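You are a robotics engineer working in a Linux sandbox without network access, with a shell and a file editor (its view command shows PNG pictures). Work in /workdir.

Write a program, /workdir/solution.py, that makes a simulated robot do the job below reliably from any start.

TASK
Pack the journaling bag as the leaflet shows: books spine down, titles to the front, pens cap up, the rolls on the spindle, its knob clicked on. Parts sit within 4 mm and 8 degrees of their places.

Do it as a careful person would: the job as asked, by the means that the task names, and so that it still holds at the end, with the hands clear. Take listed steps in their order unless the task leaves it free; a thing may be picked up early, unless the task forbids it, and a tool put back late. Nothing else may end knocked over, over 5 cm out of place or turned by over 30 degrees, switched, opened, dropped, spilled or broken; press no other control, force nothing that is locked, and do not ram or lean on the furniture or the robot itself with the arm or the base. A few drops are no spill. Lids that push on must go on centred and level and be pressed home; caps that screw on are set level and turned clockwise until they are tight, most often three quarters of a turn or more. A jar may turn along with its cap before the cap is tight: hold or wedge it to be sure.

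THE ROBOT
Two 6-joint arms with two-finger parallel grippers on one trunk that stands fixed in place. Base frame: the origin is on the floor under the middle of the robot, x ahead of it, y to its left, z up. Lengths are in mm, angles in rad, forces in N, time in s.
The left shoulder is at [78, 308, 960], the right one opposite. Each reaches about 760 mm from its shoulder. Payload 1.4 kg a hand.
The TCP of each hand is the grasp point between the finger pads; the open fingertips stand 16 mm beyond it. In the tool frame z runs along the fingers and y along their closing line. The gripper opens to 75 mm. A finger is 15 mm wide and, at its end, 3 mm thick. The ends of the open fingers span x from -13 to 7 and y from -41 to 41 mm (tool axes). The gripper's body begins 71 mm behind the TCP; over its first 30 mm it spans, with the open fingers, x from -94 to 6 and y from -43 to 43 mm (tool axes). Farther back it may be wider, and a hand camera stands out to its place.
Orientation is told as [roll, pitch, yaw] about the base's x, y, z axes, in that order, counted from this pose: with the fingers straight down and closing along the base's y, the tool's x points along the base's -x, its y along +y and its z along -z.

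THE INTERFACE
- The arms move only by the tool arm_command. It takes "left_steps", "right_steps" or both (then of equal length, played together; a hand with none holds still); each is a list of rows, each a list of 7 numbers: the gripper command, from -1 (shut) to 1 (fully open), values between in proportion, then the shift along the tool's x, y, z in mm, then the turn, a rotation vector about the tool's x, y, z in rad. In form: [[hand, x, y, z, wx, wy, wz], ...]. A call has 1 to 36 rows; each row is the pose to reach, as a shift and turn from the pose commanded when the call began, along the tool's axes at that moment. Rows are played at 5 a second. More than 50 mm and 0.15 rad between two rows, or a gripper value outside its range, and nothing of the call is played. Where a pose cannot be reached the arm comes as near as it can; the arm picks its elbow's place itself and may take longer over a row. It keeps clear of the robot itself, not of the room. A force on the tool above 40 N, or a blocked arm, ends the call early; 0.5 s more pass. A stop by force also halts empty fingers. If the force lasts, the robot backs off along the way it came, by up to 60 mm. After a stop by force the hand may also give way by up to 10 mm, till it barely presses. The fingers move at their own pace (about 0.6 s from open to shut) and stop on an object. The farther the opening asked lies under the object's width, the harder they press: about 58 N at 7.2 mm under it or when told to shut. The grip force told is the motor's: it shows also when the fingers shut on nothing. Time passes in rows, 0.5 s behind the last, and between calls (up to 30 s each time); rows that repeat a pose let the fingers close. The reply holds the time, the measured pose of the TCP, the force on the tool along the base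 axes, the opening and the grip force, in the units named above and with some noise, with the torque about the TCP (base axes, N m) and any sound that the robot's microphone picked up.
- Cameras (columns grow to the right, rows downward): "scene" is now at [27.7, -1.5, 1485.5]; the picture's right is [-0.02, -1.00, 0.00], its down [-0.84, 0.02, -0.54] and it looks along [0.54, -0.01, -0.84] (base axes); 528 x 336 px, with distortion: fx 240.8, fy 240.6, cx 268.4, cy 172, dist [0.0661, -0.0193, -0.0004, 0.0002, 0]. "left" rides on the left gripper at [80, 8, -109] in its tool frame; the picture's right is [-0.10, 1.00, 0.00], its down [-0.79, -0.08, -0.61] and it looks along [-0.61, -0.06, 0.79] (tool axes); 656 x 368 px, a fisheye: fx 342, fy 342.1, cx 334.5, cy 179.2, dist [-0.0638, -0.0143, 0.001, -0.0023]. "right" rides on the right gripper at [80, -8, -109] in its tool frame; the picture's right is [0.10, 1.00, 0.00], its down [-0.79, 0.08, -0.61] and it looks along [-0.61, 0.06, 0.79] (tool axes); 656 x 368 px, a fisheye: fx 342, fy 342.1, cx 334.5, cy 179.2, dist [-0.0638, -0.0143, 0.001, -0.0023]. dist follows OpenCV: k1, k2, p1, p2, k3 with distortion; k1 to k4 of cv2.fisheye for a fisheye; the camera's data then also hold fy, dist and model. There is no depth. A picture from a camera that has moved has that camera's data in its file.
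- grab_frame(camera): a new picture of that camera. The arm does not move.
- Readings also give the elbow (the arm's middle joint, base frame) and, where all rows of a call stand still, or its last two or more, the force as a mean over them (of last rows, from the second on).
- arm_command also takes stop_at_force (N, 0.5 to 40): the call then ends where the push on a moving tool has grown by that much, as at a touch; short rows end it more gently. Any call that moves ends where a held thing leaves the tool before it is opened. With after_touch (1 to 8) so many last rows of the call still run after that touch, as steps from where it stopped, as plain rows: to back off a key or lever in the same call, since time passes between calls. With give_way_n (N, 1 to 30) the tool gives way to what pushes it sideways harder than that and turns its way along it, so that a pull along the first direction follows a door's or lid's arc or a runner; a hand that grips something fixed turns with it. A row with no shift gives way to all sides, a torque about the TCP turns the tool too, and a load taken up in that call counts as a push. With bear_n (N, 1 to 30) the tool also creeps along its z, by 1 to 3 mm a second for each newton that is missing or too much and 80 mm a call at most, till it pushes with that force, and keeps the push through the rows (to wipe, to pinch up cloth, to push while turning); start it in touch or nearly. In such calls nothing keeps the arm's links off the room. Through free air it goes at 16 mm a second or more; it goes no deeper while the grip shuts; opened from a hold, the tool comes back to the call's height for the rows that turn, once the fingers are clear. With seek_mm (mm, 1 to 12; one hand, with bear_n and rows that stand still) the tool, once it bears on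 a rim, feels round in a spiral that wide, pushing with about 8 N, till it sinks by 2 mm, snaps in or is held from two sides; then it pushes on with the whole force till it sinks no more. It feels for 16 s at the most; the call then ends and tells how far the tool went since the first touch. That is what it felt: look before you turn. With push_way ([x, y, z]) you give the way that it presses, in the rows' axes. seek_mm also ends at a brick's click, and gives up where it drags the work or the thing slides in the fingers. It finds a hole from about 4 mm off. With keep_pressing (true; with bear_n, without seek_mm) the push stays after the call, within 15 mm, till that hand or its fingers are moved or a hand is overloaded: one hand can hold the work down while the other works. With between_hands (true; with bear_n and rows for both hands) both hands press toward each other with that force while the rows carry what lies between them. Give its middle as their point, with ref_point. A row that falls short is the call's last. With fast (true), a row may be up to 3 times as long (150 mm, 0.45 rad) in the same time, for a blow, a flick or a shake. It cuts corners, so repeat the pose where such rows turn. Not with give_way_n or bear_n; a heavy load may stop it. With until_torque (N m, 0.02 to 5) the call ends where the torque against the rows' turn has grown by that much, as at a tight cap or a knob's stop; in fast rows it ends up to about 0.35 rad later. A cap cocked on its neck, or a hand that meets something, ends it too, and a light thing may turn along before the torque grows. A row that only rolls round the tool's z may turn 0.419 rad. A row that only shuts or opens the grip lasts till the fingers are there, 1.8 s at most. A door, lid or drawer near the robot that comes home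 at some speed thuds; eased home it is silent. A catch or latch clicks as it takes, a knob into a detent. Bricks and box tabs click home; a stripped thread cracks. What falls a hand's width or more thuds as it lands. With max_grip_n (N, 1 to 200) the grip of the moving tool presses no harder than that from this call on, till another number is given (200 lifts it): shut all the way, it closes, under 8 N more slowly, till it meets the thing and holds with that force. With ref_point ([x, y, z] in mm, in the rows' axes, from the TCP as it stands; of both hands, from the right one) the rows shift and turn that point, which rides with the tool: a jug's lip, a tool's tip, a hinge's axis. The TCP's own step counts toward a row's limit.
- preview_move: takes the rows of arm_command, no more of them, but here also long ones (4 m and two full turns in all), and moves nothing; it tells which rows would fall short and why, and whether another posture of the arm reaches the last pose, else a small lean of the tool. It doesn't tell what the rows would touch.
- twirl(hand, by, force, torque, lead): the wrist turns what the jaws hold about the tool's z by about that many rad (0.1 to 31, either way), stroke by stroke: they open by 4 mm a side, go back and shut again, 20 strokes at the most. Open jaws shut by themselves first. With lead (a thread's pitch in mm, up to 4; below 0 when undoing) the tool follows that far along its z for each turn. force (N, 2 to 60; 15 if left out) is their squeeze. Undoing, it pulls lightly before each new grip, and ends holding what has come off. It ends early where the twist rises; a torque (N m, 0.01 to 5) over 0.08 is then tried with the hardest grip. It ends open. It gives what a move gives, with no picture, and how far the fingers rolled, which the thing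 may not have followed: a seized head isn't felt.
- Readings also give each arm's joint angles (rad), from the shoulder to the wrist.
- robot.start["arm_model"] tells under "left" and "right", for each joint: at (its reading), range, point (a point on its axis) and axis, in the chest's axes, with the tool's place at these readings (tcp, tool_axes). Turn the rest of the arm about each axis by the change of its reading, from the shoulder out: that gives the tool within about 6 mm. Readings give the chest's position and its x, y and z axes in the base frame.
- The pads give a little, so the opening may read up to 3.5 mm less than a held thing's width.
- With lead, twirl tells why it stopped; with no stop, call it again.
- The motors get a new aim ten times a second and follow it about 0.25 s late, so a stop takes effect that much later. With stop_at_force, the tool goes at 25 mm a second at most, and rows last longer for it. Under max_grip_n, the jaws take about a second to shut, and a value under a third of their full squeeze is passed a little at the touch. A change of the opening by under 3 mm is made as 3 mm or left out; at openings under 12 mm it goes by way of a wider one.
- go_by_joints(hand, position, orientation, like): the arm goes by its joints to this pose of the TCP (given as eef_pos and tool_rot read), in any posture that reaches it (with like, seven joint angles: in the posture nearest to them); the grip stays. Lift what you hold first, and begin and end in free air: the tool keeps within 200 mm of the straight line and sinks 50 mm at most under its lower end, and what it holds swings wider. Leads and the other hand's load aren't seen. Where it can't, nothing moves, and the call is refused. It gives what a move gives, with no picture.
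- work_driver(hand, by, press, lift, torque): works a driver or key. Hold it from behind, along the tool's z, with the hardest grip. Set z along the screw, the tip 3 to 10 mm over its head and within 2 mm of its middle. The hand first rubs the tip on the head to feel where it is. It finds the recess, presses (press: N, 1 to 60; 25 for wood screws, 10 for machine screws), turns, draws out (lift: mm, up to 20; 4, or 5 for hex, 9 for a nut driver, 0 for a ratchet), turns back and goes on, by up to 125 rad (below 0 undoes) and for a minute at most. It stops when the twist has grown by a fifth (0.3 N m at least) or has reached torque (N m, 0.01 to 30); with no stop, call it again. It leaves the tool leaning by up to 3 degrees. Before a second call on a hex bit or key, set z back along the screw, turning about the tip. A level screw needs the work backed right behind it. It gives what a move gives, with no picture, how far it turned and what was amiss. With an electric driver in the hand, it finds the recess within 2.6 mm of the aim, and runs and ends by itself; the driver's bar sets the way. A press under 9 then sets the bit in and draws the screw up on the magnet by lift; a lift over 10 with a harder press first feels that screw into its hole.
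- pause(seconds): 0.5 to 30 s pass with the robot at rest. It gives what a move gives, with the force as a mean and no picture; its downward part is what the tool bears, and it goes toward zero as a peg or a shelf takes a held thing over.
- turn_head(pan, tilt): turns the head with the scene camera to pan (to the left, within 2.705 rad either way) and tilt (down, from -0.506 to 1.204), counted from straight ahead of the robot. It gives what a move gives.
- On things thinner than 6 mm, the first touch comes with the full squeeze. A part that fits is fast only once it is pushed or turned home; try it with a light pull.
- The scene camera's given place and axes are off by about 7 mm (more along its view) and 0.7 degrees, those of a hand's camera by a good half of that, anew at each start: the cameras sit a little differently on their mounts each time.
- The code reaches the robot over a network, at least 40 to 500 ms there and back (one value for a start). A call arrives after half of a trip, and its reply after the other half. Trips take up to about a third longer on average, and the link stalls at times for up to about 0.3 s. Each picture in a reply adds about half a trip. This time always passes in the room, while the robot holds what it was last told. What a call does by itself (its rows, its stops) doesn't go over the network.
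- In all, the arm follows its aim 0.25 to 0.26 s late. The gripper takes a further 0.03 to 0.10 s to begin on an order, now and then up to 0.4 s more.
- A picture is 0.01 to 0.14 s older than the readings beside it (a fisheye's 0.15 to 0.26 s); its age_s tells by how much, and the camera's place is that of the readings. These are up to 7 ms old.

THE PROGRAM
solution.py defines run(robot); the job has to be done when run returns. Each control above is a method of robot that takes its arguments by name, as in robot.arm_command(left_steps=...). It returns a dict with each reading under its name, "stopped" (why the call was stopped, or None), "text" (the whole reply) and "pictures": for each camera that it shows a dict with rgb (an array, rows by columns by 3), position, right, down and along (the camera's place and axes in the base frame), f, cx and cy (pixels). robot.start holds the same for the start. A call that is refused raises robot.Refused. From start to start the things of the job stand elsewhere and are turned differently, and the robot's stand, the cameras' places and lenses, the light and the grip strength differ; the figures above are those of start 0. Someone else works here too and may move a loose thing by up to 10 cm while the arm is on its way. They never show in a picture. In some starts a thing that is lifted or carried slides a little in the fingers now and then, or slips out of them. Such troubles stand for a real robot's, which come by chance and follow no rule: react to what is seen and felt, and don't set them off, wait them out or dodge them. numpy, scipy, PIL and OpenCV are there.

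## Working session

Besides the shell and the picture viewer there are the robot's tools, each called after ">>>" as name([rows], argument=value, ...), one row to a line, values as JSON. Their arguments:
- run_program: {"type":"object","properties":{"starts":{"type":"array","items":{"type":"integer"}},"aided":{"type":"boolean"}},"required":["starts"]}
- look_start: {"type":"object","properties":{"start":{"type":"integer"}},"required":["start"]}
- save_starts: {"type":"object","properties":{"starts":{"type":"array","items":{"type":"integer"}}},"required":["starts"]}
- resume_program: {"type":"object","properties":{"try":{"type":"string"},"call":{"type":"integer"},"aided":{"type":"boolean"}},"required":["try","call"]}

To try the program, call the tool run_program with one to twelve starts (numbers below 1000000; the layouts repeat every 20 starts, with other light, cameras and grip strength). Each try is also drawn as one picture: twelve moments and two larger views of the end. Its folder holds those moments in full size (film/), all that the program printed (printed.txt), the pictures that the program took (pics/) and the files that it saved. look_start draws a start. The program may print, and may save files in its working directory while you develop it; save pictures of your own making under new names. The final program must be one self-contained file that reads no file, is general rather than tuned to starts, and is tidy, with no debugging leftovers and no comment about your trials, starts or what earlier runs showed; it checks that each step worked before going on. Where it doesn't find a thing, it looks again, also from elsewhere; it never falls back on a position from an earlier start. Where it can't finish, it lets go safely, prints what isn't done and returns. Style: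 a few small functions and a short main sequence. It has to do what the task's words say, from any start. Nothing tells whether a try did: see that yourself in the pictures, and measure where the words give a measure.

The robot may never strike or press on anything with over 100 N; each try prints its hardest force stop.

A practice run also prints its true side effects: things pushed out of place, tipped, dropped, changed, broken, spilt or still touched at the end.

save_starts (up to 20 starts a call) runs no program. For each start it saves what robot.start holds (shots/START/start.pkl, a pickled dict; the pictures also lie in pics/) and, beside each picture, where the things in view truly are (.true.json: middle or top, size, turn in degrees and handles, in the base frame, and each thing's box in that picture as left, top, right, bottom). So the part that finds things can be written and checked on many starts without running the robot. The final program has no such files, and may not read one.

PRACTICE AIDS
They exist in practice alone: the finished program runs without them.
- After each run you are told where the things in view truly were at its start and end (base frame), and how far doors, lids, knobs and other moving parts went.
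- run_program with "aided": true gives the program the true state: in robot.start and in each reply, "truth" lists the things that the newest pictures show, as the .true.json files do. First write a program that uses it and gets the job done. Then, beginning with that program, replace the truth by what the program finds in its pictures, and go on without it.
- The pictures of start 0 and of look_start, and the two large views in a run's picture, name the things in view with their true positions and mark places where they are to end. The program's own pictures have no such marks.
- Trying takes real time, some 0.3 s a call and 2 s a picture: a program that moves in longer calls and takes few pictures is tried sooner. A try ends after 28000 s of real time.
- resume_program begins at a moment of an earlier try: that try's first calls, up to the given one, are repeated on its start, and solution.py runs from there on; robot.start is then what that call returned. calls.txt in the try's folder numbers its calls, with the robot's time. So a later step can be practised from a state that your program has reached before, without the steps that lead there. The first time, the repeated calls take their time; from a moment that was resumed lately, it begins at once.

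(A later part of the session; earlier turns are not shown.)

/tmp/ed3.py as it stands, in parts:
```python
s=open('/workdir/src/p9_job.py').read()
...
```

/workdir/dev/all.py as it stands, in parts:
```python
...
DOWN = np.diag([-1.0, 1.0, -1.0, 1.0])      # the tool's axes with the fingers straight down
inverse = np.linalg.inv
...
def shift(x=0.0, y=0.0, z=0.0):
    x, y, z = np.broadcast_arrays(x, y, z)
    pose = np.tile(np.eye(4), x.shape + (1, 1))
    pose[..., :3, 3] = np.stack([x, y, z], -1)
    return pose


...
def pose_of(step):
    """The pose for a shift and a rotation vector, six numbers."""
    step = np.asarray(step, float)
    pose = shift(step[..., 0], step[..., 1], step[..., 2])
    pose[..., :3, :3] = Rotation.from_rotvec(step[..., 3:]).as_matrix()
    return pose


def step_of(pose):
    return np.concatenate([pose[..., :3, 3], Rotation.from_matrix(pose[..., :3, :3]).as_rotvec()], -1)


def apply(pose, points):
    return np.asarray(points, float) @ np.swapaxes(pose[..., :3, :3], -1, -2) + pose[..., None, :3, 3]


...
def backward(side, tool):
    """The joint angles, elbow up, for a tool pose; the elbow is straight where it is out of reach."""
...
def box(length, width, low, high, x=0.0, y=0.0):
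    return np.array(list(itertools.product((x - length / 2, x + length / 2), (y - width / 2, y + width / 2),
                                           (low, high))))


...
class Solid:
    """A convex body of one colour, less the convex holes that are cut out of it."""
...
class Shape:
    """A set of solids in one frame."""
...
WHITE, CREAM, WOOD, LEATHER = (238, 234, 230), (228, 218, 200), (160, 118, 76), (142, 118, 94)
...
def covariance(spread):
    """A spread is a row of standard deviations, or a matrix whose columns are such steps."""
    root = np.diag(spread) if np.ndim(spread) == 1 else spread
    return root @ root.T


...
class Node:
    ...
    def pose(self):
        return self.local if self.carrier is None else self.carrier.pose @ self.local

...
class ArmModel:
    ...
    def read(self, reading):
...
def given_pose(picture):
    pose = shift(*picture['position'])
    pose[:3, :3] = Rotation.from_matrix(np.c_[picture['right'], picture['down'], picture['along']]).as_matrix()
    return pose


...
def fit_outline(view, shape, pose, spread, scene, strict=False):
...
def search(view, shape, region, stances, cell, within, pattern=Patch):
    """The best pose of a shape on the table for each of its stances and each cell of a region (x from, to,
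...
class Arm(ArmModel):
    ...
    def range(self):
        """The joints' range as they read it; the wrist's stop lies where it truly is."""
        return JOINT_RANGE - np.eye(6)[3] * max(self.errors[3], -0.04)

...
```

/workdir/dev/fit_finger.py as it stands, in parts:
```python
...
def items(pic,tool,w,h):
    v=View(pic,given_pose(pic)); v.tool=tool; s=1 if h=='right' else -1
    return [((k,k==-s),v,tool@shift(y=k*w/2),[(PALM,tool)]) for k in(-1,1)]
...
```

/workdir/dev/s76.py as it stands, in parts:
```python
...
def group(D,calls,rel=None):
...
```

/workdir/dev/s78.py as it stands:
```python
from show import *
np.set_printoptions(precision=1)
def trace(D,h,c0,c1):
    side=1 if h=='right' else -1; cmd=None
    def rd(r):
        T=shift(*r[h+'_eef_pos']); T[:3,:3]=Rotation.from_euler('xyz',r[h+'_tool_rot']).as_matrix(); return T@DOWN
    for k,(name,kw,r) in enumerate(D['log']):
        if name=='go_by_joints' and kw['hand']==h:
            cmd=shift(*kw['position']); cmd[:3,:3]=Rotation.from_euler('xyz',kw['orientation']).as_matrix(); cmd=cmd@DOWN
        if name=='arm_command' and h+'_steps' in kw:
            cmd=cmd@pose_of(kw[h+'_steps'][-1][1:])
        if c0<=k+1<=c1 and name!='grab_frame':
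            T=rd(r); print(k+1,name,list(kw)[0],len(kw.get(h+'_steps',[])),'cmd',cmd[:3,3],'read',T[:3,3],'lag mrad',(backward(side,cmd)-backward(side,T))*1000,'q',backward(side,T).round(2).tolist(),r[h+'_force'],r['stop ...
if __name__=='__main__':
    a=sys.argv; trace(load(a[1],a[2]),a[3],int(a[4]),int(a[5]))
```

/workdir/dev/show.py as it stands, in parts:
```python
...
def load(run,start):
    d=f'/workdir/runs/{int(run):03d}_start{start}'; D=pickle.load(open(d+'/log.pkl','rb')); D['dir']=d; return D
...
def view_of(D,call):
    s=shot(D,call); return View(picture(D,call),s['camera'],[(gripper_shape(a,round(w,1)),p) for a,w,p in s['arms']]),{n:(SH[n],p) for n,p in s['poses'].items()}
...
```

```bash
cd /workdir/dev && export OMP_NUM_THREADS=1 OPENBLAS_NUM_THREADS=1 && cat > s84.py <<'EOF'
from show import *
import re
def eraser(ws,ww,h=60,hs=42): return Shape(Solid(box(ws, 11.6, 0, hs), (58, 78, 130)), Solid(box(ww, 10.8, hs, h), WHITE))
for d in sorted(glob.glob('/workdir/runs/02[234]_start*')):
    run,start=re.findall(r'(\d+)_start(\d+)',d)[0]
    txt=open(d+'/notes.txt').read()
    m=re.search(r'PLAN eraser (\w+) \S+ w(\d+).*?\[(\d+)\] taken (\S+)',txt,re.S)
    if not m: continue
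    D=load(run,start); c=int(m.group(3))
    pre=[s['call'] for s in D['shots'] if s['call']<c][-1]
    out=[]
    for call in (pre,c):
        v,sc=view_of(D,call); pose=sc['eraser'][1]; others=[x for k,x in sc.items() if k!='eraser']
        res=[]
        for k in np.arange(0.86,1.05,0.02):
            sh=eraser(21.6*k,20.4*k)
            f=fit_outline(v,sh,pose,covariance(np.array([2,5,5,.02,.02,.02])),others)
            f2=fit_outline(v,sh,pose@pose_of(f.step),covariance(np.array([1,3,3,.02,.02,.02])),others)
            p=pose@pose_of(f.step)@pose_of(f2.step)
            res.append((f2.quality,k,np.linalg.norm(apply(inverse(v.pose)@p,[(0,0,30)]))-np.linalg.norm(apply(inverse(v.pose)@pose,[(0,0,30)]))))
        out.append(res)
    print(start,m.group(2),m.group(4),'|',*[' '.join(f'{q*100:.0f}' for q,k,dd in r)+' best %.2f d%+.1f |'%max(r)[1:] for r in out],flush=True)
EOF
python s84.py
```

```text
70 22 19.9 | 45 58 57 61 62 66 70 72 69 64 best 1.00 d+0.5 | 51 55 59 62 63 61 61 57 57 54 best 0.94 d+1.9 |
71 22 20.1 | 39 52 54 55 57 59 61 66 64 58 best 1.00 d+0.6 | 46 48 53 56 57 55 54 54 55 53 best 0.94 d+1.2 |
72 22 19.9 | 49 54 57 57 55 61 66 67 67 63 best 1.00 d+1.1 | 50 52 56 59 62 62 59 62 58 51 best 1.00 d+6.6 |
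73 22 20.0 | 53 57 59 53 62 64 70 70 67 61 best 0.98 d-0.7 | 53 57 57 57 59 58 60 60 61 62 best 1.04 d+15.9 |
74 22 19.9 | 49 58 59 60 60 66 70 70 67 59 best 1.00 d+1.0 | 53 56 57 58 58 60 61 61 62 62 best 1.02 d+11.9 |
75 22 20.0 | 38 38 53 56 61 62 66 62 58 57 best 0.98 d-1.1 | 58 60 60 65 64 67 70 74 73 74 best 1.00 d+11.5 |
76 22 20.4 | 54 57 58 54 59 62 67 66 63 60 best 0.98 d-1.1 | 48 55 57 63 65 64 62 61 54 54 best 0.94 d+2.1 |
77 20 20.0 | 43 45 45 47 51 54 57 59 56 54 best 1.00 d+0.2 | 40 41 42 45 53 57 57 55 54 48 best 0.98 d+0.8 |
78 22 20.0 | 45 56 58 59 62 62 69 70 66 60 best 1.00 d+0.6 | 54 57 57 55 58 58 62 63 63 63 best 1.04 d+13.9 |
79 20 19.9 | 41 45 52 53 53 60 64 65 64 57 best 1.00 d+0.1 | 51 53 52 53 52 52 56 57 57 63 best 1.04 d+13.1 |
80 22 20.0 | 52 53 54 49 56 59 63 63 60 55 best 0.98 d-0.4 | 50 53 56 60 60 58 59 64 61 59 best 1.00 d+9.6 |
81 22 20.1 | 40 44 57 57 60 61 65 66 61 56 best 1.00 d+0.6 | 51 53 58 59 59 59 63 65 64 55 best 1.00 d+9.0 |
82 22 20.1 | 55 58 56 58 61 65 68 69 67 62 best 1.00 d+0.6 | 49 51 54 57 60 60 60 59 61 61 best 1.04 d+14.6 |
83 22 19.8 | 54 55 58 60 63 62 66 70 69 62 best 1.00 d+0.3 | 49 54 52 58 57 58 58 59 58 59 best 1.04 d+15.3 |
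84 22 19.9 | 53 55 57 58 59 63 64 62 59 56 best 0.98 d+0.6 | 49 51 50 54 54 56 57 58 57 62 best 1.04 d+17.1 |
85 22 20.5 | 46 50 51 52 51 57 61 60 60 56 best 0.98 d-1.9 | 53 56 58 59 61 62 64 64 61 58 best 0.98 d+4.6 |
86 22 20.0 | 48 54 56 57 60 61 66 68 65 58 best 1.00 d+1.3 | 47 50 57 59 62 60 63 64 60 58 best 1.00 d+8.6 |
87 22 19.9 | 42 45 54 55 58 58 64 66 63 59 best 1.00 d+1.1 | 57 59 62 64 65 65 68 67 66 64 best 0.98 d+9.3 |
88 22 20.0 | 50 56 59 60 61 63 68 70 66 61 best 1.00 d+0.2 | 53 56 57 56 57 57 58 58 64 66 best 1.04 d+14.0 |
89 22 20.3 | 41 53 56 54 58 58 65 67 65 59 best 1.00 d+0.4 | 53 57 57 59 59 60 63 62 64 63 best 1.02 d+10.8 |
90 22 20.0 | 46 57 51 51 59 62 65 66 66 62 best 1.02 d+2.0 | 50 53 56 59 60 59 58 59 65 62 best 1.02 d+8.6 |
91 22 20.0 | 51 56 59 62 64 64 69 71 67 60 best 1.00 d+0.3 | 53 55 56 57 56 55 61 60 64 65 best 1.04 d+13.0 |
92 22 19.9 | 41 49 51 50 48 54 59 60 59 58 best 1.00 d-0.3 | 52 54 54 57 61 65 65 64 60 54 best 0.98 d+5.5 |
93 22 20.0 | 43 50 52 51 54 52 60 61 60 55 best 1.00 d+0.2 | 55 56 59 61 63 61 63 63 62 61 best 0.98 d+7.7 |
94 22 19.9 | 41 53 53 53 57 58 63 65 61 57 best 1.00 d-0.0 | 52 55 56 57 57 58 63 64 64 63 best 1.00 d+8.9 |
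95 22 20.1 | 37 48 50 52 57 60 59 57 55 55 best 0.96 d-2.6 | 49 46 53 58 60 59 58 60 64 67 best 1.04 d+14.6 |
96 22 20.0 | 46 50 52 55 55 59 64 66 66 63 best 1.00 d+0.2 | 46 51 55 57 58 59 58 60 58 55 best 1.00 d+5.8 |
97 20 19.6 | 41 49 50 52 50 52 60 62 61 62 best 1.00 d+0.4 | 45 47 49 55 56 57 60 55 54 53 best 0.98 d+2.4 |
99 20 20.2 | 41 51 53 52 53 58 63 64 62 57 best 1.00 d-0.1 | 52 52 55 58 60 59 59 60 63 63 best 1.02 d+6.4 |
```

```bash
cd /workdir && awk -F'[][]' '$2>=377 && $2<=443' runs/024_start95/notes.txt | cut -c1-150 | grep -v "slide"; echo; awk -F'[][]' '$2>=228 && $2<=274' runs/024_start96/notes.txt | cut -c1-150| grep -v "slide"
```

```text
[377]   look r bag:0.47/124/1.1 orange:0.71/243/0.6 leafle:0.38>0.56/508/6.5
[379]   look r bag:0.44>0.48/189/1.9 block:0.57/296/0.2 orange:0.60/402/0.7 leafle:0.56/479/0.3
[382]   look r bag:0.47/140/0.1 orange:0.55/326/3.9 leafle:0.56/503/0.9
[382] taken 11.5 [ 0.1 -0.   0.5  0.  -1.1  0. ]
[382] insertion cost 0.1 gap 0
[384]   look r bag:0.00/0/0.0 orange:0.67/309/1.9
[386]   look r bag:0.52/202/0.7 rack:0.74/265/1.4 orange:0.70/316/1.5
[386]    hover [-2.1  2.1] [ 8. -8.] xyz [-3.2  3.5  6.4] deg [7.4 7.9 0.2] F [ 3.4  2.1 -0.1]
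[387]    push [-2.1  2.1 -2.   1.   0.   0.  -3. ] xyz [-2.   1.1 -2.2] deg [8.  8.2 0.2] F [-2.1 -0.8  4.1]
[388]    push [ 0.   0.  -2.   1.   1.9 -1.9 -3. ] xyz [ 1.  -1.1 -2.9] deg [8.  8.2 0.1] F [-1.9  0.4  4.4]
[389]    push [ 0.  0. -9.  0.  0.  0. -4.] xyz [-1.  -0.1 -2.9] deg [ 0.5  0.5 -0.1] F [-1.6 -2.   6.8]
[389] ENTER orange pen False
[392]   look r bag:0.49/139/0.3 orange:0.73/314/1.3
[392]    hover [2.1 2.1] [-8. -8.] xyz [1.9 1.  6.9] deg [ 7.2 -7.3 -0. ] F [ 1.4  1.5 -0.9]
[393]    push [ 2.1  2.1 -2.   1.   0.   0.  -3. ] xyz [ 0.1 -0.1 -3.5] deg [ 7.8 -7.8  0.2] F [-1.3 -1.   4.6]
[394]    push [ 0.   0.  -2.   1.  -1.9 -1.9 -3. ] xyz [-2.6 -0.5 -4.4] deg [ 7.8 -7.8  0.1] F [-0.8 -0.5  6.5]
[395]    push [ 0.  0. -9.  0.  0.  0. -4.] xyz [-1.6 -2.3 -3.3] deg [-0.5 -0.5 -0. ] F [-2.  -0.5  6.1]
[395] ENTER orange pen False
[398]   look r bag:0.36/133/2.5 rack:0.69/150/0.8 orange:0.74/324/0.5
[398]    hover [0. 3.] [ -0.  -11.3] xyz [0.  3.6 8.7] deg [10.8  0.   0.4] F [1.3 0.9 0.6]
[399]    push [ 0.  3. -2.  1.  0.  0. -3.] xyz [-0.5  0.4 -2.8] deg [11.3  0.3 -0.2] F [-1.5 -0.6  4.3]
[400]    push [ 0.   0.  -2.   1.  -0.  -2.7 -3. ] xyz [ 0.9 -1.6 -3.9] deg [11.2  0.2 -0.1] F [0.4 1.3 6.1]
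[401]    push [ 0.  0. -9.  0.  0.  0. -4.] xyz [-0.4 -0.9 -2.8] deg [ 0.4  0.7 -0.1] F [-1.8 -1.1  6.2]
[401] ENTER orange pen False
[404]   look r bag:0.54/226/0.8 rack:0.74/422/1.3 orange:0.74/326/1.5
[404]    hover [-2.4  0. ] [ 7.9 -0. ] xyz [-4.4  1.7 11.8] deg [-0.2  8.1  0.4] F [-5.8 -4.4 -2.7]
[405]    push [-2.4  0.  -2.   1.   0.   0.  -3. ] xyz [-3.4 -1.4 -1.3] deg [-0.2  8.2 -0.2] F [-3.3 -2.4  3.6]
[406]    push [ 0.   0.  -2.   1.   2.7 -0.  -3. ] xyz [ 0.6 -2.4 -1.7] deg [-0.1  7.8 -0. ] F [-3.5  0.2  6.1]
[407]    push [ 0.  0. -9.  0.  0.  0. -4.] xyz [-2.6 -1.3 -2.5] deg [ 0.3  0.9 -0.1] F [-0.7 -0.2  8.4]
[407] ENTER orange pen False
[410]   look r bag:0.41>0.46/143/2.3 rack:0.66/113/0.6 orange:0.72/311/3.3
[410]    hover [0. 3.] [ -0.  -11.3] xyz [-4.   0.4  6.9] deg [9.6 1.1 0.3] F [ 2.1  1.6 -0.2]
[411]    push [ 0.  3. -2.  1.  0.  0. -3.] xyz [-0.5  2.6 -2.9] deg [11.4  0.1  0.2] F [-1.2  0.2  5.1]
[412]    push [ 0.   0.  -2.   1.  -0.  -2.7 -3. ] xyz [ 1.1  0.5 -3.9] deg [11.4 -0.1 -0.1] F [-0.2  1.   5.3]
[413]    push [ 0.  0. -9.  0.  0.  0. -4.] xyz [-0.5  1.  -3. ] deg [ 0.5  0.5 -0.2] F [-2.  -2.   6.3]
[413] ENTER orange pen False
[416]   look r bag:0.47>0.52/121/0.7 rack:0.74/779/0.6 orange:0.65/309/5.2
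[416]    hover [ 1.7 -1.7] [-5.6  5.6] xyz [-0.9 -3.3 10.5] deg [-7.2 -4.3 -0.3] F [-0.2  0.3 -0.7]
[417]    push [ 1.7 -1.7 -2.   1.   0.   0.  -3. ] xyz [ 1.1 -2.4 -2. ] deg [-5.7 -5.7 -0.2] F [-1.8 -2.   4. ]
[418]    push [ 0.   0.  -2.   1.  -1.9  1.9 -3. ] xyz [-1.6  0.1 -1.8] deg [-5.5 -5.5  0.1] F [-4.4 -6.1  2.6]
[419]    push [ 0.  0. -9.  0.  0.  0. -4.] xyz [ 0.2 -1.1 -3.4] deg [-0.1 -0.9 -0.1] F [-0.2  0.7  7.2]
[419] ENTER orange pen False
[420] MISHAP the orange pen does not go in
[427]   look l bag:0.48/1265/0.8 block:0.58/348/1.0
[427] insertion cost 0.3 gap 0
[430]   look r bag:0.00/0/0.0 orange:0.60/315/8.7
[433]   look r bag:0.56/389/1.5 rack:0.71/665/1.5 orange:0.66/312/0.2
[433]    hover [ 2.1 -2.1] [-8.  8.] xyz [-2.4 -1.9  3.8] deg [-7.7 -6.8  0.2] F [ 3.2  1.5 -0.6]
[434]    push [ 2.1 -2.1 -2.   1.   0.   0.  -3. ] xyz [ 0.3 -2.5 -2. ] deg [-8.  -7.9 -0.1] F [-2.  -2.4  3.4]
[435]    push [ 0.   0.  -2.   1.  -1.9  1.9 -3. ] xyz [-2.3  2.  -1.6] deg [-7.5 -7.8  0.2] F [ 2.4 -0.7  5.9]
[436]    push [ 0.  0. -9.  0.  0.  0. -4.] xyz [-1.6  1.3 -3.3] deg [ 0.1 -0.1  0.2] F [ 0.2 -0.6  7. ]
[436] ENTER orange pen False
[439]   look r bag:0.00/0/0.0 orange:0.62/284/2.0
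[439]    hover [0. 3.] [ -0.  -11.3] xyz [-0.5  1.   6.8] deg [10.2  0.2 -0. ] F [ 3.   1.2 -0.5]
[440]    push [ 0.  3. -2.  1.  0.  0. -3.] xyz [-3.2  2.1 -3.4] deg [11.7  0.9 -0.6] F [ 0.2 -1.1  3.9]
[441]    push [ 0.   0.  -2.   1.  -0.  -2.7 -3. ] xyz [ -3.5  -9.  -10.9] deg [10.7  1.2 -1.2] F [-2.2  1.6  2.5]
[442]    push [ 0.  0. -9.  0.  0.  0. -4.] xyz [ -6.   -6.7 -25.4] deg [-0.9  1.8 -0.8] F [1.3 0.5 1.6]
[442] ENTER orange pen True
[443] SINK orange pen True xyz [ -3.1  -4.1 -46.4] deg [-0.2  0.8 -0.6] F [-0.7 -2.   3.7]

[228]   look r bag:0.56/807/3.3 rack:0.58/564/0.5 correc:0.42/423/1.1
[231]   look r bag:0.16>0.30/825/5.9 rack:0.09>0.45/532/3.1 correc:0.05>0.34/419/10.2
[234]   look r bag:0.14>0.41/840/0.1 rack:0.06>0.08/426/1.1 correc:0.18>0.19/420/3.3
[234] taken 28.9 [-2.3  0.  -3.3  0.  -2.8 -0. ]
[234] insertion cost 0.1 gap 0
[236]   look r bag:0.20>0.56/1720/10.7 rack:0.10>0.69/1199/14.7 block:0.59/217/0.5 correc:0.24/414/3.6 peg st:0.52/113/0.3
[238]   look r bag:0.55/2991/0.9 rack:0.69/1105/0.8 block:0.51/143/0.3 correc:0.23/355/1.7 peg st:0.43/71/0.6
[238]    hover [-2.1 -2.1] [5.5 8. ] xyz [-2.7 -1.9  9. ] deg [-7.7  5.4  0.3] F [-0.4  0.2  0.6]
[239]    push [-2.1 -2.1 -2.   1.   0.   0.  -3. ] xyz [-0.2 -1.3 -2.6] deg [-7.8  5.3 -0. ] F [ 1.4 -0.3  5.1]
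[240]    push [ 0.   0.  -2.   1.   1.9  1.9 -3. ] xyz [ 2.7  1.2 -3.1] deg [-7.8  5.   0.1] F [-2.2  1.6  4.1]
[241]    push [ 0.  0. -9.  0.  0.  0. -4.] xyz [ 2.6 -0.4 -2.5] deg [-0.3  0.1 -0.2] F [ 0.1 -0.5  9.6]
[241] ENTER correction roller False
[244]   look r bag:0.55/2705/0.6 rack:0.69/1261/0.6 block:0.62/213/0.2 correc:0.22/350/2.2
[244]    hover [ 2.1 -2.1] [-5.5  8. ] xyz [ 0.6 -3.3 13.3] deg [-7.8 -5.3  0.4] F [-1.3 -1.8  0. ]
[245]    push [ 2.1 -2.1 -2.   1.   0.   0.  -3. ] xyz [ 2.1 -2.1 -0.1] deg [-7.8 -5.4 -0.2] F [-1.8 -0.9  5. ]
[246]    push [ 0.   0.  -2.   1.  -1.9  1.9 -3. ] xyz [-0.8 -0.9  0.2] deg [-8.  -5.3 -0.2] F [-1.2 -2.1  5.7]
[247]    push [ 0.  0. -9.  0.  0.  0. -4.] xyz [ 1.5 -0.6 -2.8] deg [-0.4  0.3 -0.2] F [ 0.5 -1.4  8.5]
[247] ENTER correction roller False
[250]   look r bag:0.53/2782/0.3 rack:0.69/1268/0.7 block:0.63/215/0.1 correc:0.20/355/3.1
[250]    hover [ 2.1 -2.1] [-5.5  8. ] xyz [ 1.  -3.  11.1] deg [-7.8 -5.2  0.1] F [-2.5 -1.1 -0.5]
[251]    push [ 2.1 -2.1 -2.   1.   0.   0.  -3. ] xyz [ 1.1 -1.1 -0. ] deg [-7.8 -5.5 -0.1] F [-1.1 -0.3  5.9]
[252]    push [ 0.   0.  -2.   1.  -1.9  1.9 -3. ] xyz [-2.2  0.3  0.5] deg [-7.9 -5.3 -0. ] F [-2.5 -2.8  4.6]
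[253]    push [ 0.  0. -9.  0.  0.  0. -4.] xyz [-0.2 -0.1 -2.2] deg [-0.1  0.2  0.3] F [-0.3 -0.1 11. ]
[253] ENTER correction roller False
[256]   look r bag:0.54/3002/0.4 rack:0.69/1100/0.7 block:0.53/142/0.2 correc:0.21/321/3.4 peg st:0.42>0.48/67/0.5
[256]    hover [-2.1 -2.1] [5.5 8. ] xyz [-2.5 -4.9  5. ] deg [-8.3  5.1  0.3] F [ 0.7  0.4 -0.1]
[257]    push [-2.1 -2.1 -2.   1.   0.   0.  -3. ] xyz [ 0.2 -0.9 -2.7] deg [-7.8  5.1  0.1] F [-0.1 -0.3  5.1]
[258]    push [ 0.   0.  -2.   1.   1.9  1.9 -3. ] xyz [ 2.7  1.4 -3.1] deg [-7.7  4.9  0.2] F [-2.4  0.3  3.4]
[259]    push [ 0.  0. -9.  0.  0.  0. -4.] xyz [ 2.6  0.2 -2.4] deg [-0.5  0.1 -0.1] F [ 0.4 -0.4  8.6]
[259] ENTER correction roller False
[262]   look r bag:0.55/2393/0.8 rack:0.69/1019/0.7 block:0.45>0.52/84/1.4 correc:0.23/352/3.4
[262]    hover [-2.1  2.1] [ 5.5 -8. ] xyz [-3.9  2.3 13.1] deg [7.6 5.9 0.1] F [ 1.1  1.7 -0.6]
[263]    push [-2.1  2.1 -2.   1.   0.   0.  -3. ] xyz [-1.2  0.7 -1.6] deg [8.  5.3 0.3] F [-0.4 -0.4  3.6]
[264]    push [ 0.   0.  -2.   1.   1.9 -1.9 -3. ] xyz [ 4.7 -1.7 -4.1] deg [7.8 4.5 0.3] F [1.9 0.9 5.6]
[265]    push [ 0.  0. -9.  0.  0.  0. -4.] xyz [ 1.8 -1.5 -2.6] deg [ 0.5 -0.5  0.3] F [-0.6 -0.6 10.4]
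[265] ENTER correction roller False
[268]   look r bag:0.53/2338/0.6 rack:0.68/1155/0.6 block:0.63/124/0.3 correc:0.23/350/3.3
[268]    hover [2.1 2.1] [-5.5 -8. ] xyz [ 1.3  4.9 10.2] deg [ 8.2 -4.9 -0.2] F [ 0.3 -0.4  0.4]
[269]    push [ 2.1  2.1 -2.   1.   0.   0.  -3. ] xyz [ 5.9 -0.7 -8.7] deg [ 7.5 -6.5 -0.1] F [ 0.9 -0.7  1.5]
[270]    push [ 0.   0.  -2.   1.  -1.9 -1.9 -3. ] xyz [ 4.9 -3.3 -9.5] deg [ 7.2 -6.3 -0.5] F [ 3.1 -2.4  1. ]
[271]    push [ 0.  0. -9.  0.  0.  0. -4.] xyz [  5.9  -2.1 -18.1] deg [ 0.2 -1.7  0.1] F [-0.1 -0.3  0.4]
[271] ENTER correction roller True
[272] SINK correction roller True xyz [  5.3  -1.4 -21.2] deg [ 0.1 -1.4  0. ] F [-0.6  1.3  5.1]
```

```bash
cd /workdir && awk -F'[][]' '$2>=400 && $2<=436' runs/024_start94/notes.txt | cut -c1-190 | head -40; sed -n 408,420p runs/024_start94/calls.txt; cd dev;  export OMP_NUM_THREADS=1 OPENBLAS_NUM_THREADS=1; python - <<'EOF'
import pickle
L=pickle.load(open('/workdir/runs/024_start94/log.pkl','rb'))['log']
for k in range(408,419):
    n,kw,r=L[k]
    print(k+1,n,len(kw.get('right_steps',[])),[x for x in kw if 'steps' not in x],r.get('time_s'),r.get('right_eef_pos'),r.get('right_gripper_width'),r.get('right_finger_force'),r.get('heard'),r.get('stopped'))
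EOF
```

```text
[400]   look r bag:0.57/2545/1.1 rack:0.67/702/0.3 block:0.59/368/0.2 peg st:0.39/374/0.7 ink pa:0.53/85/0.2
[400]    hover [-2.1  2.1] [ 8. -8.] xyz [-2.9  2.4  9. ] deg [7.7 8.2 0.1] F [-0.5 -0.4 -0.9]
[401]    push [-2.1  2.1 -2.   1.   0.   0.  -3. ] xyz [-1.2  0.5 -2.1] deg [ 8.   8.1 -0.1] F [1.8 0.9 6.5]
[402]    push [ 0.   0.  -2.   1.   1.9 -1.9 -3. ] xyz [ 4.1 -2.3 -5.5] deg [ 7.8  7.4 -0.5] F [-3.   2.   2.3]
[403]    push [ 0.  0. -9.  0.  0.  0. -4.] xyz [  0.7  -0.9 -15.9] deg [ 0.4  0.3 -0.3] F [ 1.  -0.4  1.1]
[403] ENTER peg stamp True
[404]    slide -27 [  1.5   0.5 -23.4] [-0.1  0.3  3.5]
[404] SINK peg stamp True xyz [  1.6   0.5 -23.4] deg [ 0.2 -0.1 -0.3] F [-0.1  0.3  3.5]
[407]   look r bag:0.55/2385/1.0 rack:0.64/708/0.5 block:0.63/284/0.2 peg st:0.61/306/0.3 ink pa:0.60/80/0.1
[407] PACKED peg stamp [0.2 0.1 0. ] [-0.  -0.6]
[407] ===== ink pad
[407] PLAN ink pad right 6.4 w35 [ 1.6  2.1 52.6] [-0.1 -0.3 -1. ] bag [ 85.8 -53.8]
[409]   look r bag:0.50/316/0.9 block:0.65/93/0.5 ink pa:0.49/70/0.1 leafle:0.62/319/0.4
[411]   look r bag:0.53/563/2.1 block:0.43>0.46/459/0.8 ink pa:0.58/217/0.5
[414]   look r bag:0.61/529/1.2 block:0.48/395/0.6 ink pa:0.30>0.33/240/2.4
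[414] taken 36.1 [ 0.9 -1.3  3.5 -8.2  1.6  2. ]
[414] insertion cost 0.3 gap 0
[415] TEXT stopped in row 7 (right hand): the held thing left the tool; the commanded pose is now the measured one
[415] STOPPED stopped in row 7 (right hand): the held thing left the tool; the commanded pose is now the measured one
[417] MISHAP the ink pad has slipped out
[419]    slide 80 [-1.2 -0.7 75.6] [ 3.1 -0.2  0.7]
[422]   look r bag:0.48/425/1.0 block:0.60/309/0.7 ink pa:0.01>0.41/37/21.4 leafle:0.92/142/0.7
[424]   look r block:0.58/1155/1.1 ink pa:0.04>0.22/72/24.1 leafle:0.74/147/1.0
[426]   look r bag:0.50/529/1.6 block:0.66/495/0.5 ink pa:0.11>0.13/97/1.7 leafle:0.44/455/2.4
[429]   look r bag:0.45/615/1.3 block:0.61/834/1.3 leafle:0.72/210/1.2
[431]   look r bag:0.45>0.55/330/2.6 block:0.64/916/1.3 leafle:0.64/181/1.1
[433]   look r bag:0.49/1126/1.2 block:0.55/804/0.9
[433] MISSING ink pad [ 564.4 -251.1] 64.0
[435]   look r bag:0.52/1602/1.1 rack:0.53/133/0.6 ink pa:0.08>0.31/82/11.5
408 1087.1 s arm_command
409 1087.4 s grab_frame
410 1090.7 s arm_command
411 1091.0 s grab_frame
412 1092.9 s arm_command
413 1094.7 s arm_command
414 1094.9 s grab_frame
415 1098.2 s arm_command
416 1099.2 s go_by_joints
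417 1100.1 s go_by_joints
418 1101.7 s arm_command
419 1104.5 s arm_command
420 1105.5 s go_by_joints
409 grab_frame 0 ['camera'] None None None None None None
410 arm_command 12 [] 1090.7 [567.8, -246.7, 799.5] 51.1 0.1 None None
411 grab_frame 0 ['camera'] None None None None None None
412 arm_command 3 ['max_grip_n'] 1092.9 [567.5, -247.0, 799.9] 36.3 50.8 None None
413 arm_command 5 [] 1094.7 [568.8, -248.1, 818.6] 36.1 50.8 None None
414 grab_frame 0 ['camera'] None None None None None None
415 arm_command 15 [] 1098.2 [549.2, -231.8, 971.8] 0.0 36.8 None stopped in row 7 (right hand): the held thing left the tool; the commanded pose is now the measured one
416 go_by_joints 0 ['hand', 'position', 'orientation', 'like'] 1099.2 [549.3, -232.2, 971.9] 0.0 36.3 None None
417 go_by_joints 0 ['hand', 'position', 'orientation', 'like'] 1100.1 [549.3, -232.2, 971.9] 0.0 36.4 None None
418 arm_command 3 [] 1101.7 [549.0, -232.4, 971.7] 12.0 0.0 None None
419 arm_command 10 [] 1104.5 [548.5, -232.7, 1049.0] 12.0 0.0 None None
```

```bash
cd /workdir/dev && export OMP_NUM_THREADS=1 OPENBLAS_NUM_THREADS=1 && rm -f ../v/a.png && python show.py 024 96 2 1 228 231 234 238 && awk -F'[][]' '$2>=224 && $2<=234' ../runs/024_start96/notes.txt | cut -c1-190; python s78.py 024 96 right 226 236;  python s78.py 024 96 left 226 236
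```

```text
[224]   look r bag:0.49/2651/0.7 rack:0.64/1309/0.5 eraser:0.62/156/0.4
[224] PACKED eraser [ 0.2 -0.1 -0. ] [1.5 1.1]
[224] ===== correction roller
[224] PLAN correction roller right 3.3 w29 [ 0.  -2.1 57.7] [ 0.   0.3 -1. ] bag [-40.  -53.8]
[226]   look r bag:0.62/1218/3.8 rack:0.61/586/0.6 correc:0.50/296/0.7
[228]   look r bag:0.56/807/3.3 rack:0.58/564/0.5 correc:0.42/423/1.1
[231]   look r bag:0.16>0.30/825/5.9 rack:0.09>0.45/532/3.1 correc:0.05>0.34/419/10.2
[234]   look r bag:0.14>0.41/840/0.1 rack:0.06>0.08/426/1.1 correc:0.18>0.19/420/3.3
[234] taken 28.9 [-2.3  0.  -3.3  0.  -2.8 -0. ]
[234] insertion cost 0.1 gap 0
227 arm_command right_steps 9 cmd [518.8  -6.8 802.3] read [520.5  -5.4 812.5] lag mrad [ -1.8   3.2  32.9 -24.7  -4.3  -2.9] q [0.56, 1.24, 0.53, 1.21, 1.3, -1.2] [-4.1, -1.9, 1.0] None
229 arm_command right_steps 4 cmd [519.5  -8.7 806.2] read [519.2  -7.1 806.9] lag mrad [ -4.6  -9.1  21.2 -11.5  -5.9  -0.4] q [0.56, 1.3, 0.43, 1.27, 1.3, -1.2] [2.7, 1.1, 0.7] None
230 arm_command right_steps 4 cmd [525.8  -7.4 813.4] read [520.9  -8.2 806.7] lag mrad [ -4.6  -2.9 -18.7   1.7  -4.   -2.1] q [0.56, 1.24, 0.56, 1.19, 1.3, -1.2] [-1.0, -0.7, -1.2] None
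232 arm_command right_steps 3 cmd [525.8  -7.4 813.4] read [525.   -5.9 813.9] lag mrad [ -3.3  -9.1  20.2 -13.   -0.7  -1.5] q [0.55, 1.24, 0.52, 1.2, 1.3, -1.2] [0.3, 0.1, -0.4] None
233 arm_command right_steps 5 cmd [522.3  -9.6 817.5] read [519.9  -9.2 813.4] lag mrad [ -3.7 -19.8  24.8 -17.6  -2.8  -3.3] q [0.55, 1.29, 0.42, 1.29, 1.3, -1.2] [2.5, 2.5, 0.6] None
235 arm_command right_steps 29 cmd [322.4  20.1 932.8] read [322.3  20.8 934.7] lag mrad [  2.1  -4.   13.8 -11.4   8.5   4.2] q [0.9, 0.52, 1.33, 1.14, 1.81, 0.94] [0.2, 0.9, 0.5] None
227 arm_command right_steps 0 cmd [ 193.5  511.5 1052.7] read [ 193.6  511.8 1050.3] lag mrad [-1.9 -0.3 -9.7  7.9 -4.8 -5.3] q [-0.98, -0.09, 1.62, 1.38, 1.62, 0.03] [0.6, 1.0, 0.7] None
229 arm_command right_steps 0 cmd [ 193.5  511.5 1052.7] read [ 193.6  511.8 1050.3] lag mrad [-1.9 -0.3 -9.7  7.9 -4.8 -5.3] q [-0.98, -0.09, 1.62, 1.38, 1.62, 0.03] [0.0, 1.1, 0.7] None
230 arm_command right_steps 0 cmd [ 193.5  511.5 1052.7] read [ 193.6  511.7 1050.3] lag mrad [-2.2 -0.  -9.9  7.8 -4.9 -5.5] q [-0.98, -0.09, 1.62, 1.38, 1.62, 0.03] [0.9, 0.2, 0.0] None
232 arm_command right_steps 0 cmd [ 193.5  511.5 1052.7] read [ 193.5  511.4 1050.2] lag mrad [ -2.5   1.2 -11.4   8.1  -5.   -5.8] q [-0.98, -0.09, 1.62, 1.38, 1.62, 0.03] [0.9, 1.2, 0.1] None
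233 arm_command right_steps 0 cmd [ 193.5  511.5 1052.7] read [ 193.5  511.4 1050.2] lag mrad [ -2.5   1.2 -11.4   8.1  -5.   -5.8] q [-0.98, -0.09, 1.62, 1.38, 1.62, 0.03] [0.4, 0.5, 0.8] None
235 arm_command right_steps 0 cmd [ 193.5  511.5 1052.7] read [ 193.5  511.3 1050.2] lag mrad [ -2.7   1.5 -11.7   8.1  -5.   -6.1] q [-0.98, -0.09, 1.62, 1.38, 1.62, 0.03] [0.6, 0.3, 0.0] None
```

View /workdir/v/a.png

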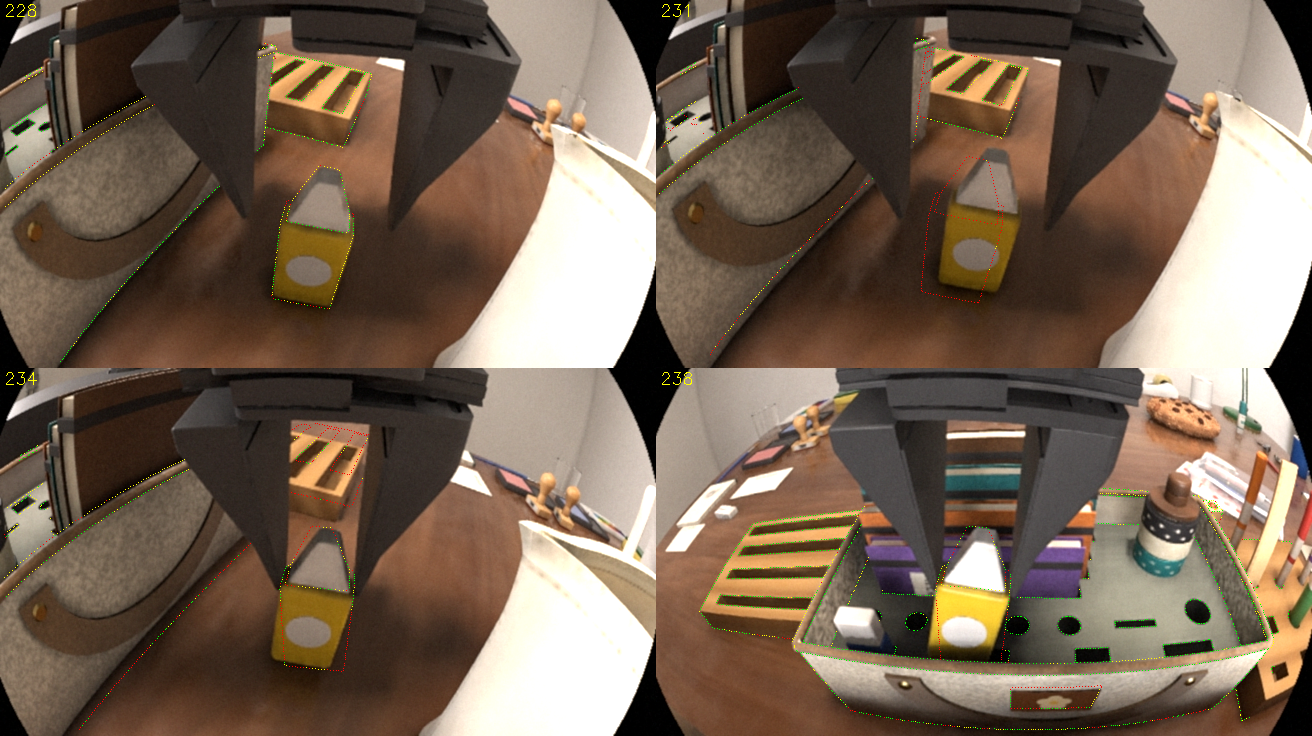

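```bash
cd /workdir/dev && export OMP_NUM_THREADS=1 OPENBLAS_NUM_THREADS=1 && cat > s85.py <<'EOF'
from show import *
import re
def rd(r,h):
    T=shift(*r[h+'_eef_pos']); T[:3,:3]=Rotation.from_euler('xyz',r[h+'_tool_rot']).as_matrix(); return T@DOWN
rows=[]
for d in sorted(glob.glob('/workdir/runs/02[34]_start*')):
    run,start=re.findall(r'(\d+)_start(\d+)',d)[0]; D=load(run,start); L=D['log']
    S={s['call']:s for s in D['shots']}; rel={'left':[],'right':[]}; last=None
    for k,(n,kw,r) in enumerate(L):
        if n=='grab_frame' and kw['camera']!='scene' and last is not None:
            h=kw['camera']; rel[h].append((k+1,inverse(rd(last,h))@given_pose(r['pictures'][h]),backward(1 if h=='right' else -1,rd(last,h)),r['pictures'][h].get('age_s')))
        elif 'left_eef_pos' in r: last=r
    for h in rel:
        ref=rel[h][0][1]; st=np.array([step_of(inverse(ref)@T) for _,T,_,_ in rel[h]]); st-=np.median(st,0)
        for (c,_,q,age),s in zip(rel[h],st):
            f=S.get(c,{}).get('fits',{}); qs=[v[0] for n,v in f.items() if v[1]>300]; q0=[v[3] for n,v in f.items() if v[1]>300]
            rows.append((int(start),c,np.linalg.norm(s[:3]),1000*np.linalg.norm(s[3:]),q[2],np.mean(qs) if qs else np.nan,age or 0))
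R=np.array(rows); print(len(R),np.percentile(R[:,2],[50,90,97,99,99.7]),np.percentile(R[:,3],[50,90,97,99,99.7]))
for lo,hi in ((0,.3),(.3,.5),(.5,1),(1,2),(2,4),(4,100)):
    m=(R[:,2]>=lo)&(R[:,2]<hi); print(lo,hi,m.sum(),np.nanmean(R[m,5]).round(2),np.nanmean(R[m,4]).round(2))
for lo,hi in ((0,2),(2,3),(3,5),(5,10),(10,100)):
    m=(R[:,3]>=lo)&(R[:,3]<hi); print('rot',lo,hi,m.sum(),np.nanmean(R[m,5]).round(2),np.nanmean(R[m,4]).round(2))
print(R[R[:,2]>1.5])
print(list(L[230][2].keys()) if L[230][0]=='grab_frame' else [list(e[2].keys()) for e in L if e[0]=='grab_frame'][0])
EOF
python s85.py
```

```text
3149 [0.58 1.1  1.4  1.71 2.11] [1.43 2.72 3.94 5.05 7.88]
0 0.3 483 0.52 1.28
0.3 0.5 787 0.53 1.29
0.5 1 1418 0.54 1.33
1 2 447 0.55 1.31
2 4 12 0.5 0.69
4 100 2 0.6 0.54
rot 0 2 2352 0.53 1.31
rot 2 3 580 0.54 1.32
rot 3 5 184 0.53 1.29
rot 5 10 25 0.57 1.03
rot 10 100 8 0.49 0.54
[[ 81.    34.     1.67   1.76   1.39   0.66   0.24]
 [ 81.    37.     1.52   1.87   1.1    0.49   0.25]
 [ 81.    39.     1.53   1.76   0.84   0.58   0.23]
 [ 81.    45.     1.63   1.27   0.92   0.56   0.24]
 [ 82.    35.     2.14   1.95   1.77   0.52   0.17]
 [ 82.    37.     1.51   1.49   1.55   0.62   0.16]
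 [ 82.   245.     4.39  17.33   0.48   0.52   0.18]
 [ 82.   278.     1.64   2.37   2.07   0.57   0.17]
 [ 82.   330.     1.56   2.51   1.33   0.59   0.17]
 [ 82.   348.     1.56   2.1    1.87   0.64   0.18]
 [ 82.   371.     1.59   1.91   1.47   0.59   0.18]
 [ 82.   391.     1.63   1.98   1.06   0.54   0.18]
 [ 83.    34.     1.55   4.66   1.52   0.55   0.21]
 [ 83.    39.     1.6    3.12   1.25   0.52   0.21]
 [ 83.    43.     1.78   2.59   2.02   0.61   0.2 ]
 [ 83.    47.     1.94   3.16   1.73   0.54   0.2 ]
 [ 83.   340.     1.52   4.4    1.24   0.55   0.22]
 [ 83.   361.     1.7    3.12   2.03   0.56   0.21]
 [ 84.    38.     1.59   1.14   1.13   0.61   0.18]
 [ 84.   412.     1.53   0.85   0.72   0.48   0.16]
 [ 86.   427.     1.7    0.53   1.99   0.67   0.23]
 [ 86.   459.     1.53   1.49   1.     0.54   0.23]
 [ 87.   117.     2.63   7.65   0.45    nan   0.23]
 [ 87.   122.     3.     7.86   0.37   0.52   0.22]
 [ 87.   155.     4.19  14.89   0.59   0.68   0.21]
 [ 87.   168.     3.03  10.45   0.91   0.56   0.22]
 [ 87.    36.     1.57   1.97   1.24   0.6    0.24]
 [ 87.    38.     1.93   2.11   1.43   0.55   0.22]
 [ 87.   398.     1.53   1.11   0.85   0.55   0.21]
 [ 88.    35.     1.56   1.71   1.4    0.59   0.18]
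 [ 88.   318.     2.62   7.89   0.77   0.52   0.15]
 [ 89.   267.     3.66  12.17   0.46   0.35   0.22]
 [ 89.    54.     1.63   2.82   2.5    0.61   0.2 ]
 [ 89.   299.     2.02   9.02   0.37    nan   0.2 ]
 [ 89.   368.     1.86   6.55   0.45   0.66   0.22]
 [ 89.   395.     2.03  11.15   0.35   0.58   0.23]
 [ 92.    29.     1.65   2.3    1.34    nan   0.24]
 [ 92.    30.     1.65   2.33   1.34   0.51   0.24]
 [ 92.    34.     1.55   2.41   1.9    0.56   0.23]
 [ 92.    40.     1.71   2.84   1.91   0.8    0.22]
 [ 93.    48.     1.57   1.16   1.76   0.57   0.19]
 [ 94.   474.     1.83   3.27   1.33   0.58   0.2 ]
 [ 94.   543.     1.52   1.21   1.95   0.59   0.2 ]
 [ 94.   576.     1.59   2.66   1.57   0.59   0.2 ]
 [ 94.   584.     1.51   2.66   1.35   0.55   0.2 ]
 [ 95.    45.     1.51   1.46   1.77   0.61   0.2 ]
 [ 95.    47.     1.78   2.26   1.46   0.66   0.2 ]
 [ 96.    35.     1.68   1.     1.36    nan   0.25]
 [ 96.    36.     1.67   1.04   1.36   0.58   0.26]
 [ 96.    40.     1.74   0.88   1.88   0.61   0.26]
 [ 96.   228.     1.75   2.85   0.53   0.52   0.23]
 [ 96.   231.     3.64  11.13   0.56   0.36   0.24]
 [ 96.   356.     1.51   1.94   1.28   0.53   0.25]
 [ 97.   196.     1.68   6.55   2.     0.63   0.18]
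 [ 97.   238.     2.07   4.9    0.58   0.56   0.18]
 [ 98.    34.     1.91   1.53   0.91   0.54   0.19]
 [ 98.    36.     1.91   0.35   1.5    0.59   0.18]
 [ 98.    40.     1.92   0.29   0.82   0.54   0.16]
 [ 98.    42.     1.77   1.01   1.72   0.84   0.17]
 [ 98.    44.     1.78   0.98   1.38   0.56   0.17]
 [ 99.   203.     2.8   10.32   0.52   0.5    0.2 ]
 [ 99.   223.     1.82   3.32   1.02   0.49   0.18]
 [ 99.   402.     2.06   0.94   1.15   0.53   0.19]
 [ 99.   463.     1.86   2.13   1.15   0.53   0.18]
 [ 99.   500.     1.64   2.22   1.01   0.46   0.17]
 [ 99.   515.     1.77   1.93   1.14   0.52   0.19]
 [ 99.   523.     1.97   2.34   1.13   0.52   0.16]
 [ 99.   588.     1.51   2.86   1.15   0.53   0.17]]
['stopped', 'text', 'taken', 'pictures']
```

```bash
cd /workdir/dev && export OMP_NUM_THREADS=1 OPENBLAS_NUM_THREADS=1 && rm -f ../v/a.png && python show.py 024 95 2 1 384 386 398 439 && grep -E "PLAN|hover|ENTER" ../runs/024_start95/notes.txt | grep -A1 -B1 -E "PLAN.*pen" | cut -c1-120 | head -30; for d in ../runs/02[234]_start*; do grep -B1 hover $d/notes.txt | grep look | sed -n 's/.*bag:\([^ ]*\).*/\1/p' | awk -F/ -v d=${d##*t} '$2<500{printf "%s ",$2} END{print " <-",d}'; done
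```

```text
[348] ENTER ruler True
[352] PLAN red pen left 3.8 w13 [ -4.5  -4.5 104.9] [ 0.6  0.6 -0.6] bag [-110.   -27.9]
[367]    hover [2.1 2.1] [-8. -8.] xyz [2.4 1.7 8.4] deg [ 7.3 -7.8 -0.3] F [ 2.8 -0.4 -0.1]
[370] ENTER red pen True
[374] PLAN orange pen right 3.7 w13 [ -2.8  -4.9 126.7] [ 0.4  0.6 -0.7] bag [-80.  -27.9]
[386]    hover [-2.1  2.1] [ 8. -8.] xyz [-3.2  3.5  6.4] deg [7.4 7.9 0.2] F [ 3.4  2.1 -0.1]
--
[442] ENTER orange pen True
[446] PLAN green pen right 3.4 w13 [ -0.   -4.9 119.3] [ 0.   0.6 -0.8] bag [-50.  -27.9]
[457]    hover [0. 3.] [ -0.  -11.3] xyz [-2.5  3.9  5.9] deg [10.8  0.5  0.2] F [3.2 1.6 0.5]
[460] ENTER green pen True
[464] PLAN blue pen right 2.3 w13 [-2.  -3.5 91.9] [ 0.2  0.4 -0.9] bag [-20.  -27.9]
[475]    hover [0. 3.] [ -0.  -11.3] xyz [-0.3  4.7  7.5] deg [11.   0.2  0.1] F [ 1.9  2.2 -0.2]
[478] ENTER blue pen True
[482] PLAN purple pen right 1.6 w13 [  0.8  -3.  107.4] [-0.1  0.4 -0.9] bag [ 10.  -27.9]
[493]    hover [-3.  0.] [11.3 -0. ] xyz [-4.5 -1.7  4.2] deg [-0.2 10.8  0.4] F [ 2.7  2.3 -0.2]
 <- 70
 <- 71
 <- 72
247  <- 73
 <- 74
396  <- 75
 <- 76
 <- 77
 <- 78
 <- 79
147  <- 80
 <- 81
 <- 82
 <- 83
 <- 84
 <- 85
 <- 86
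285  <- 87
410  <- 88
325  <- 89
 <- 90
 <- 91
 <- 92
 <- 93
488  <- 94
265 121 202 139 133 226 143 121 389 0 345 447  <- 95
 <- 96
453  <- 97
 <- 98
 <- 99
```

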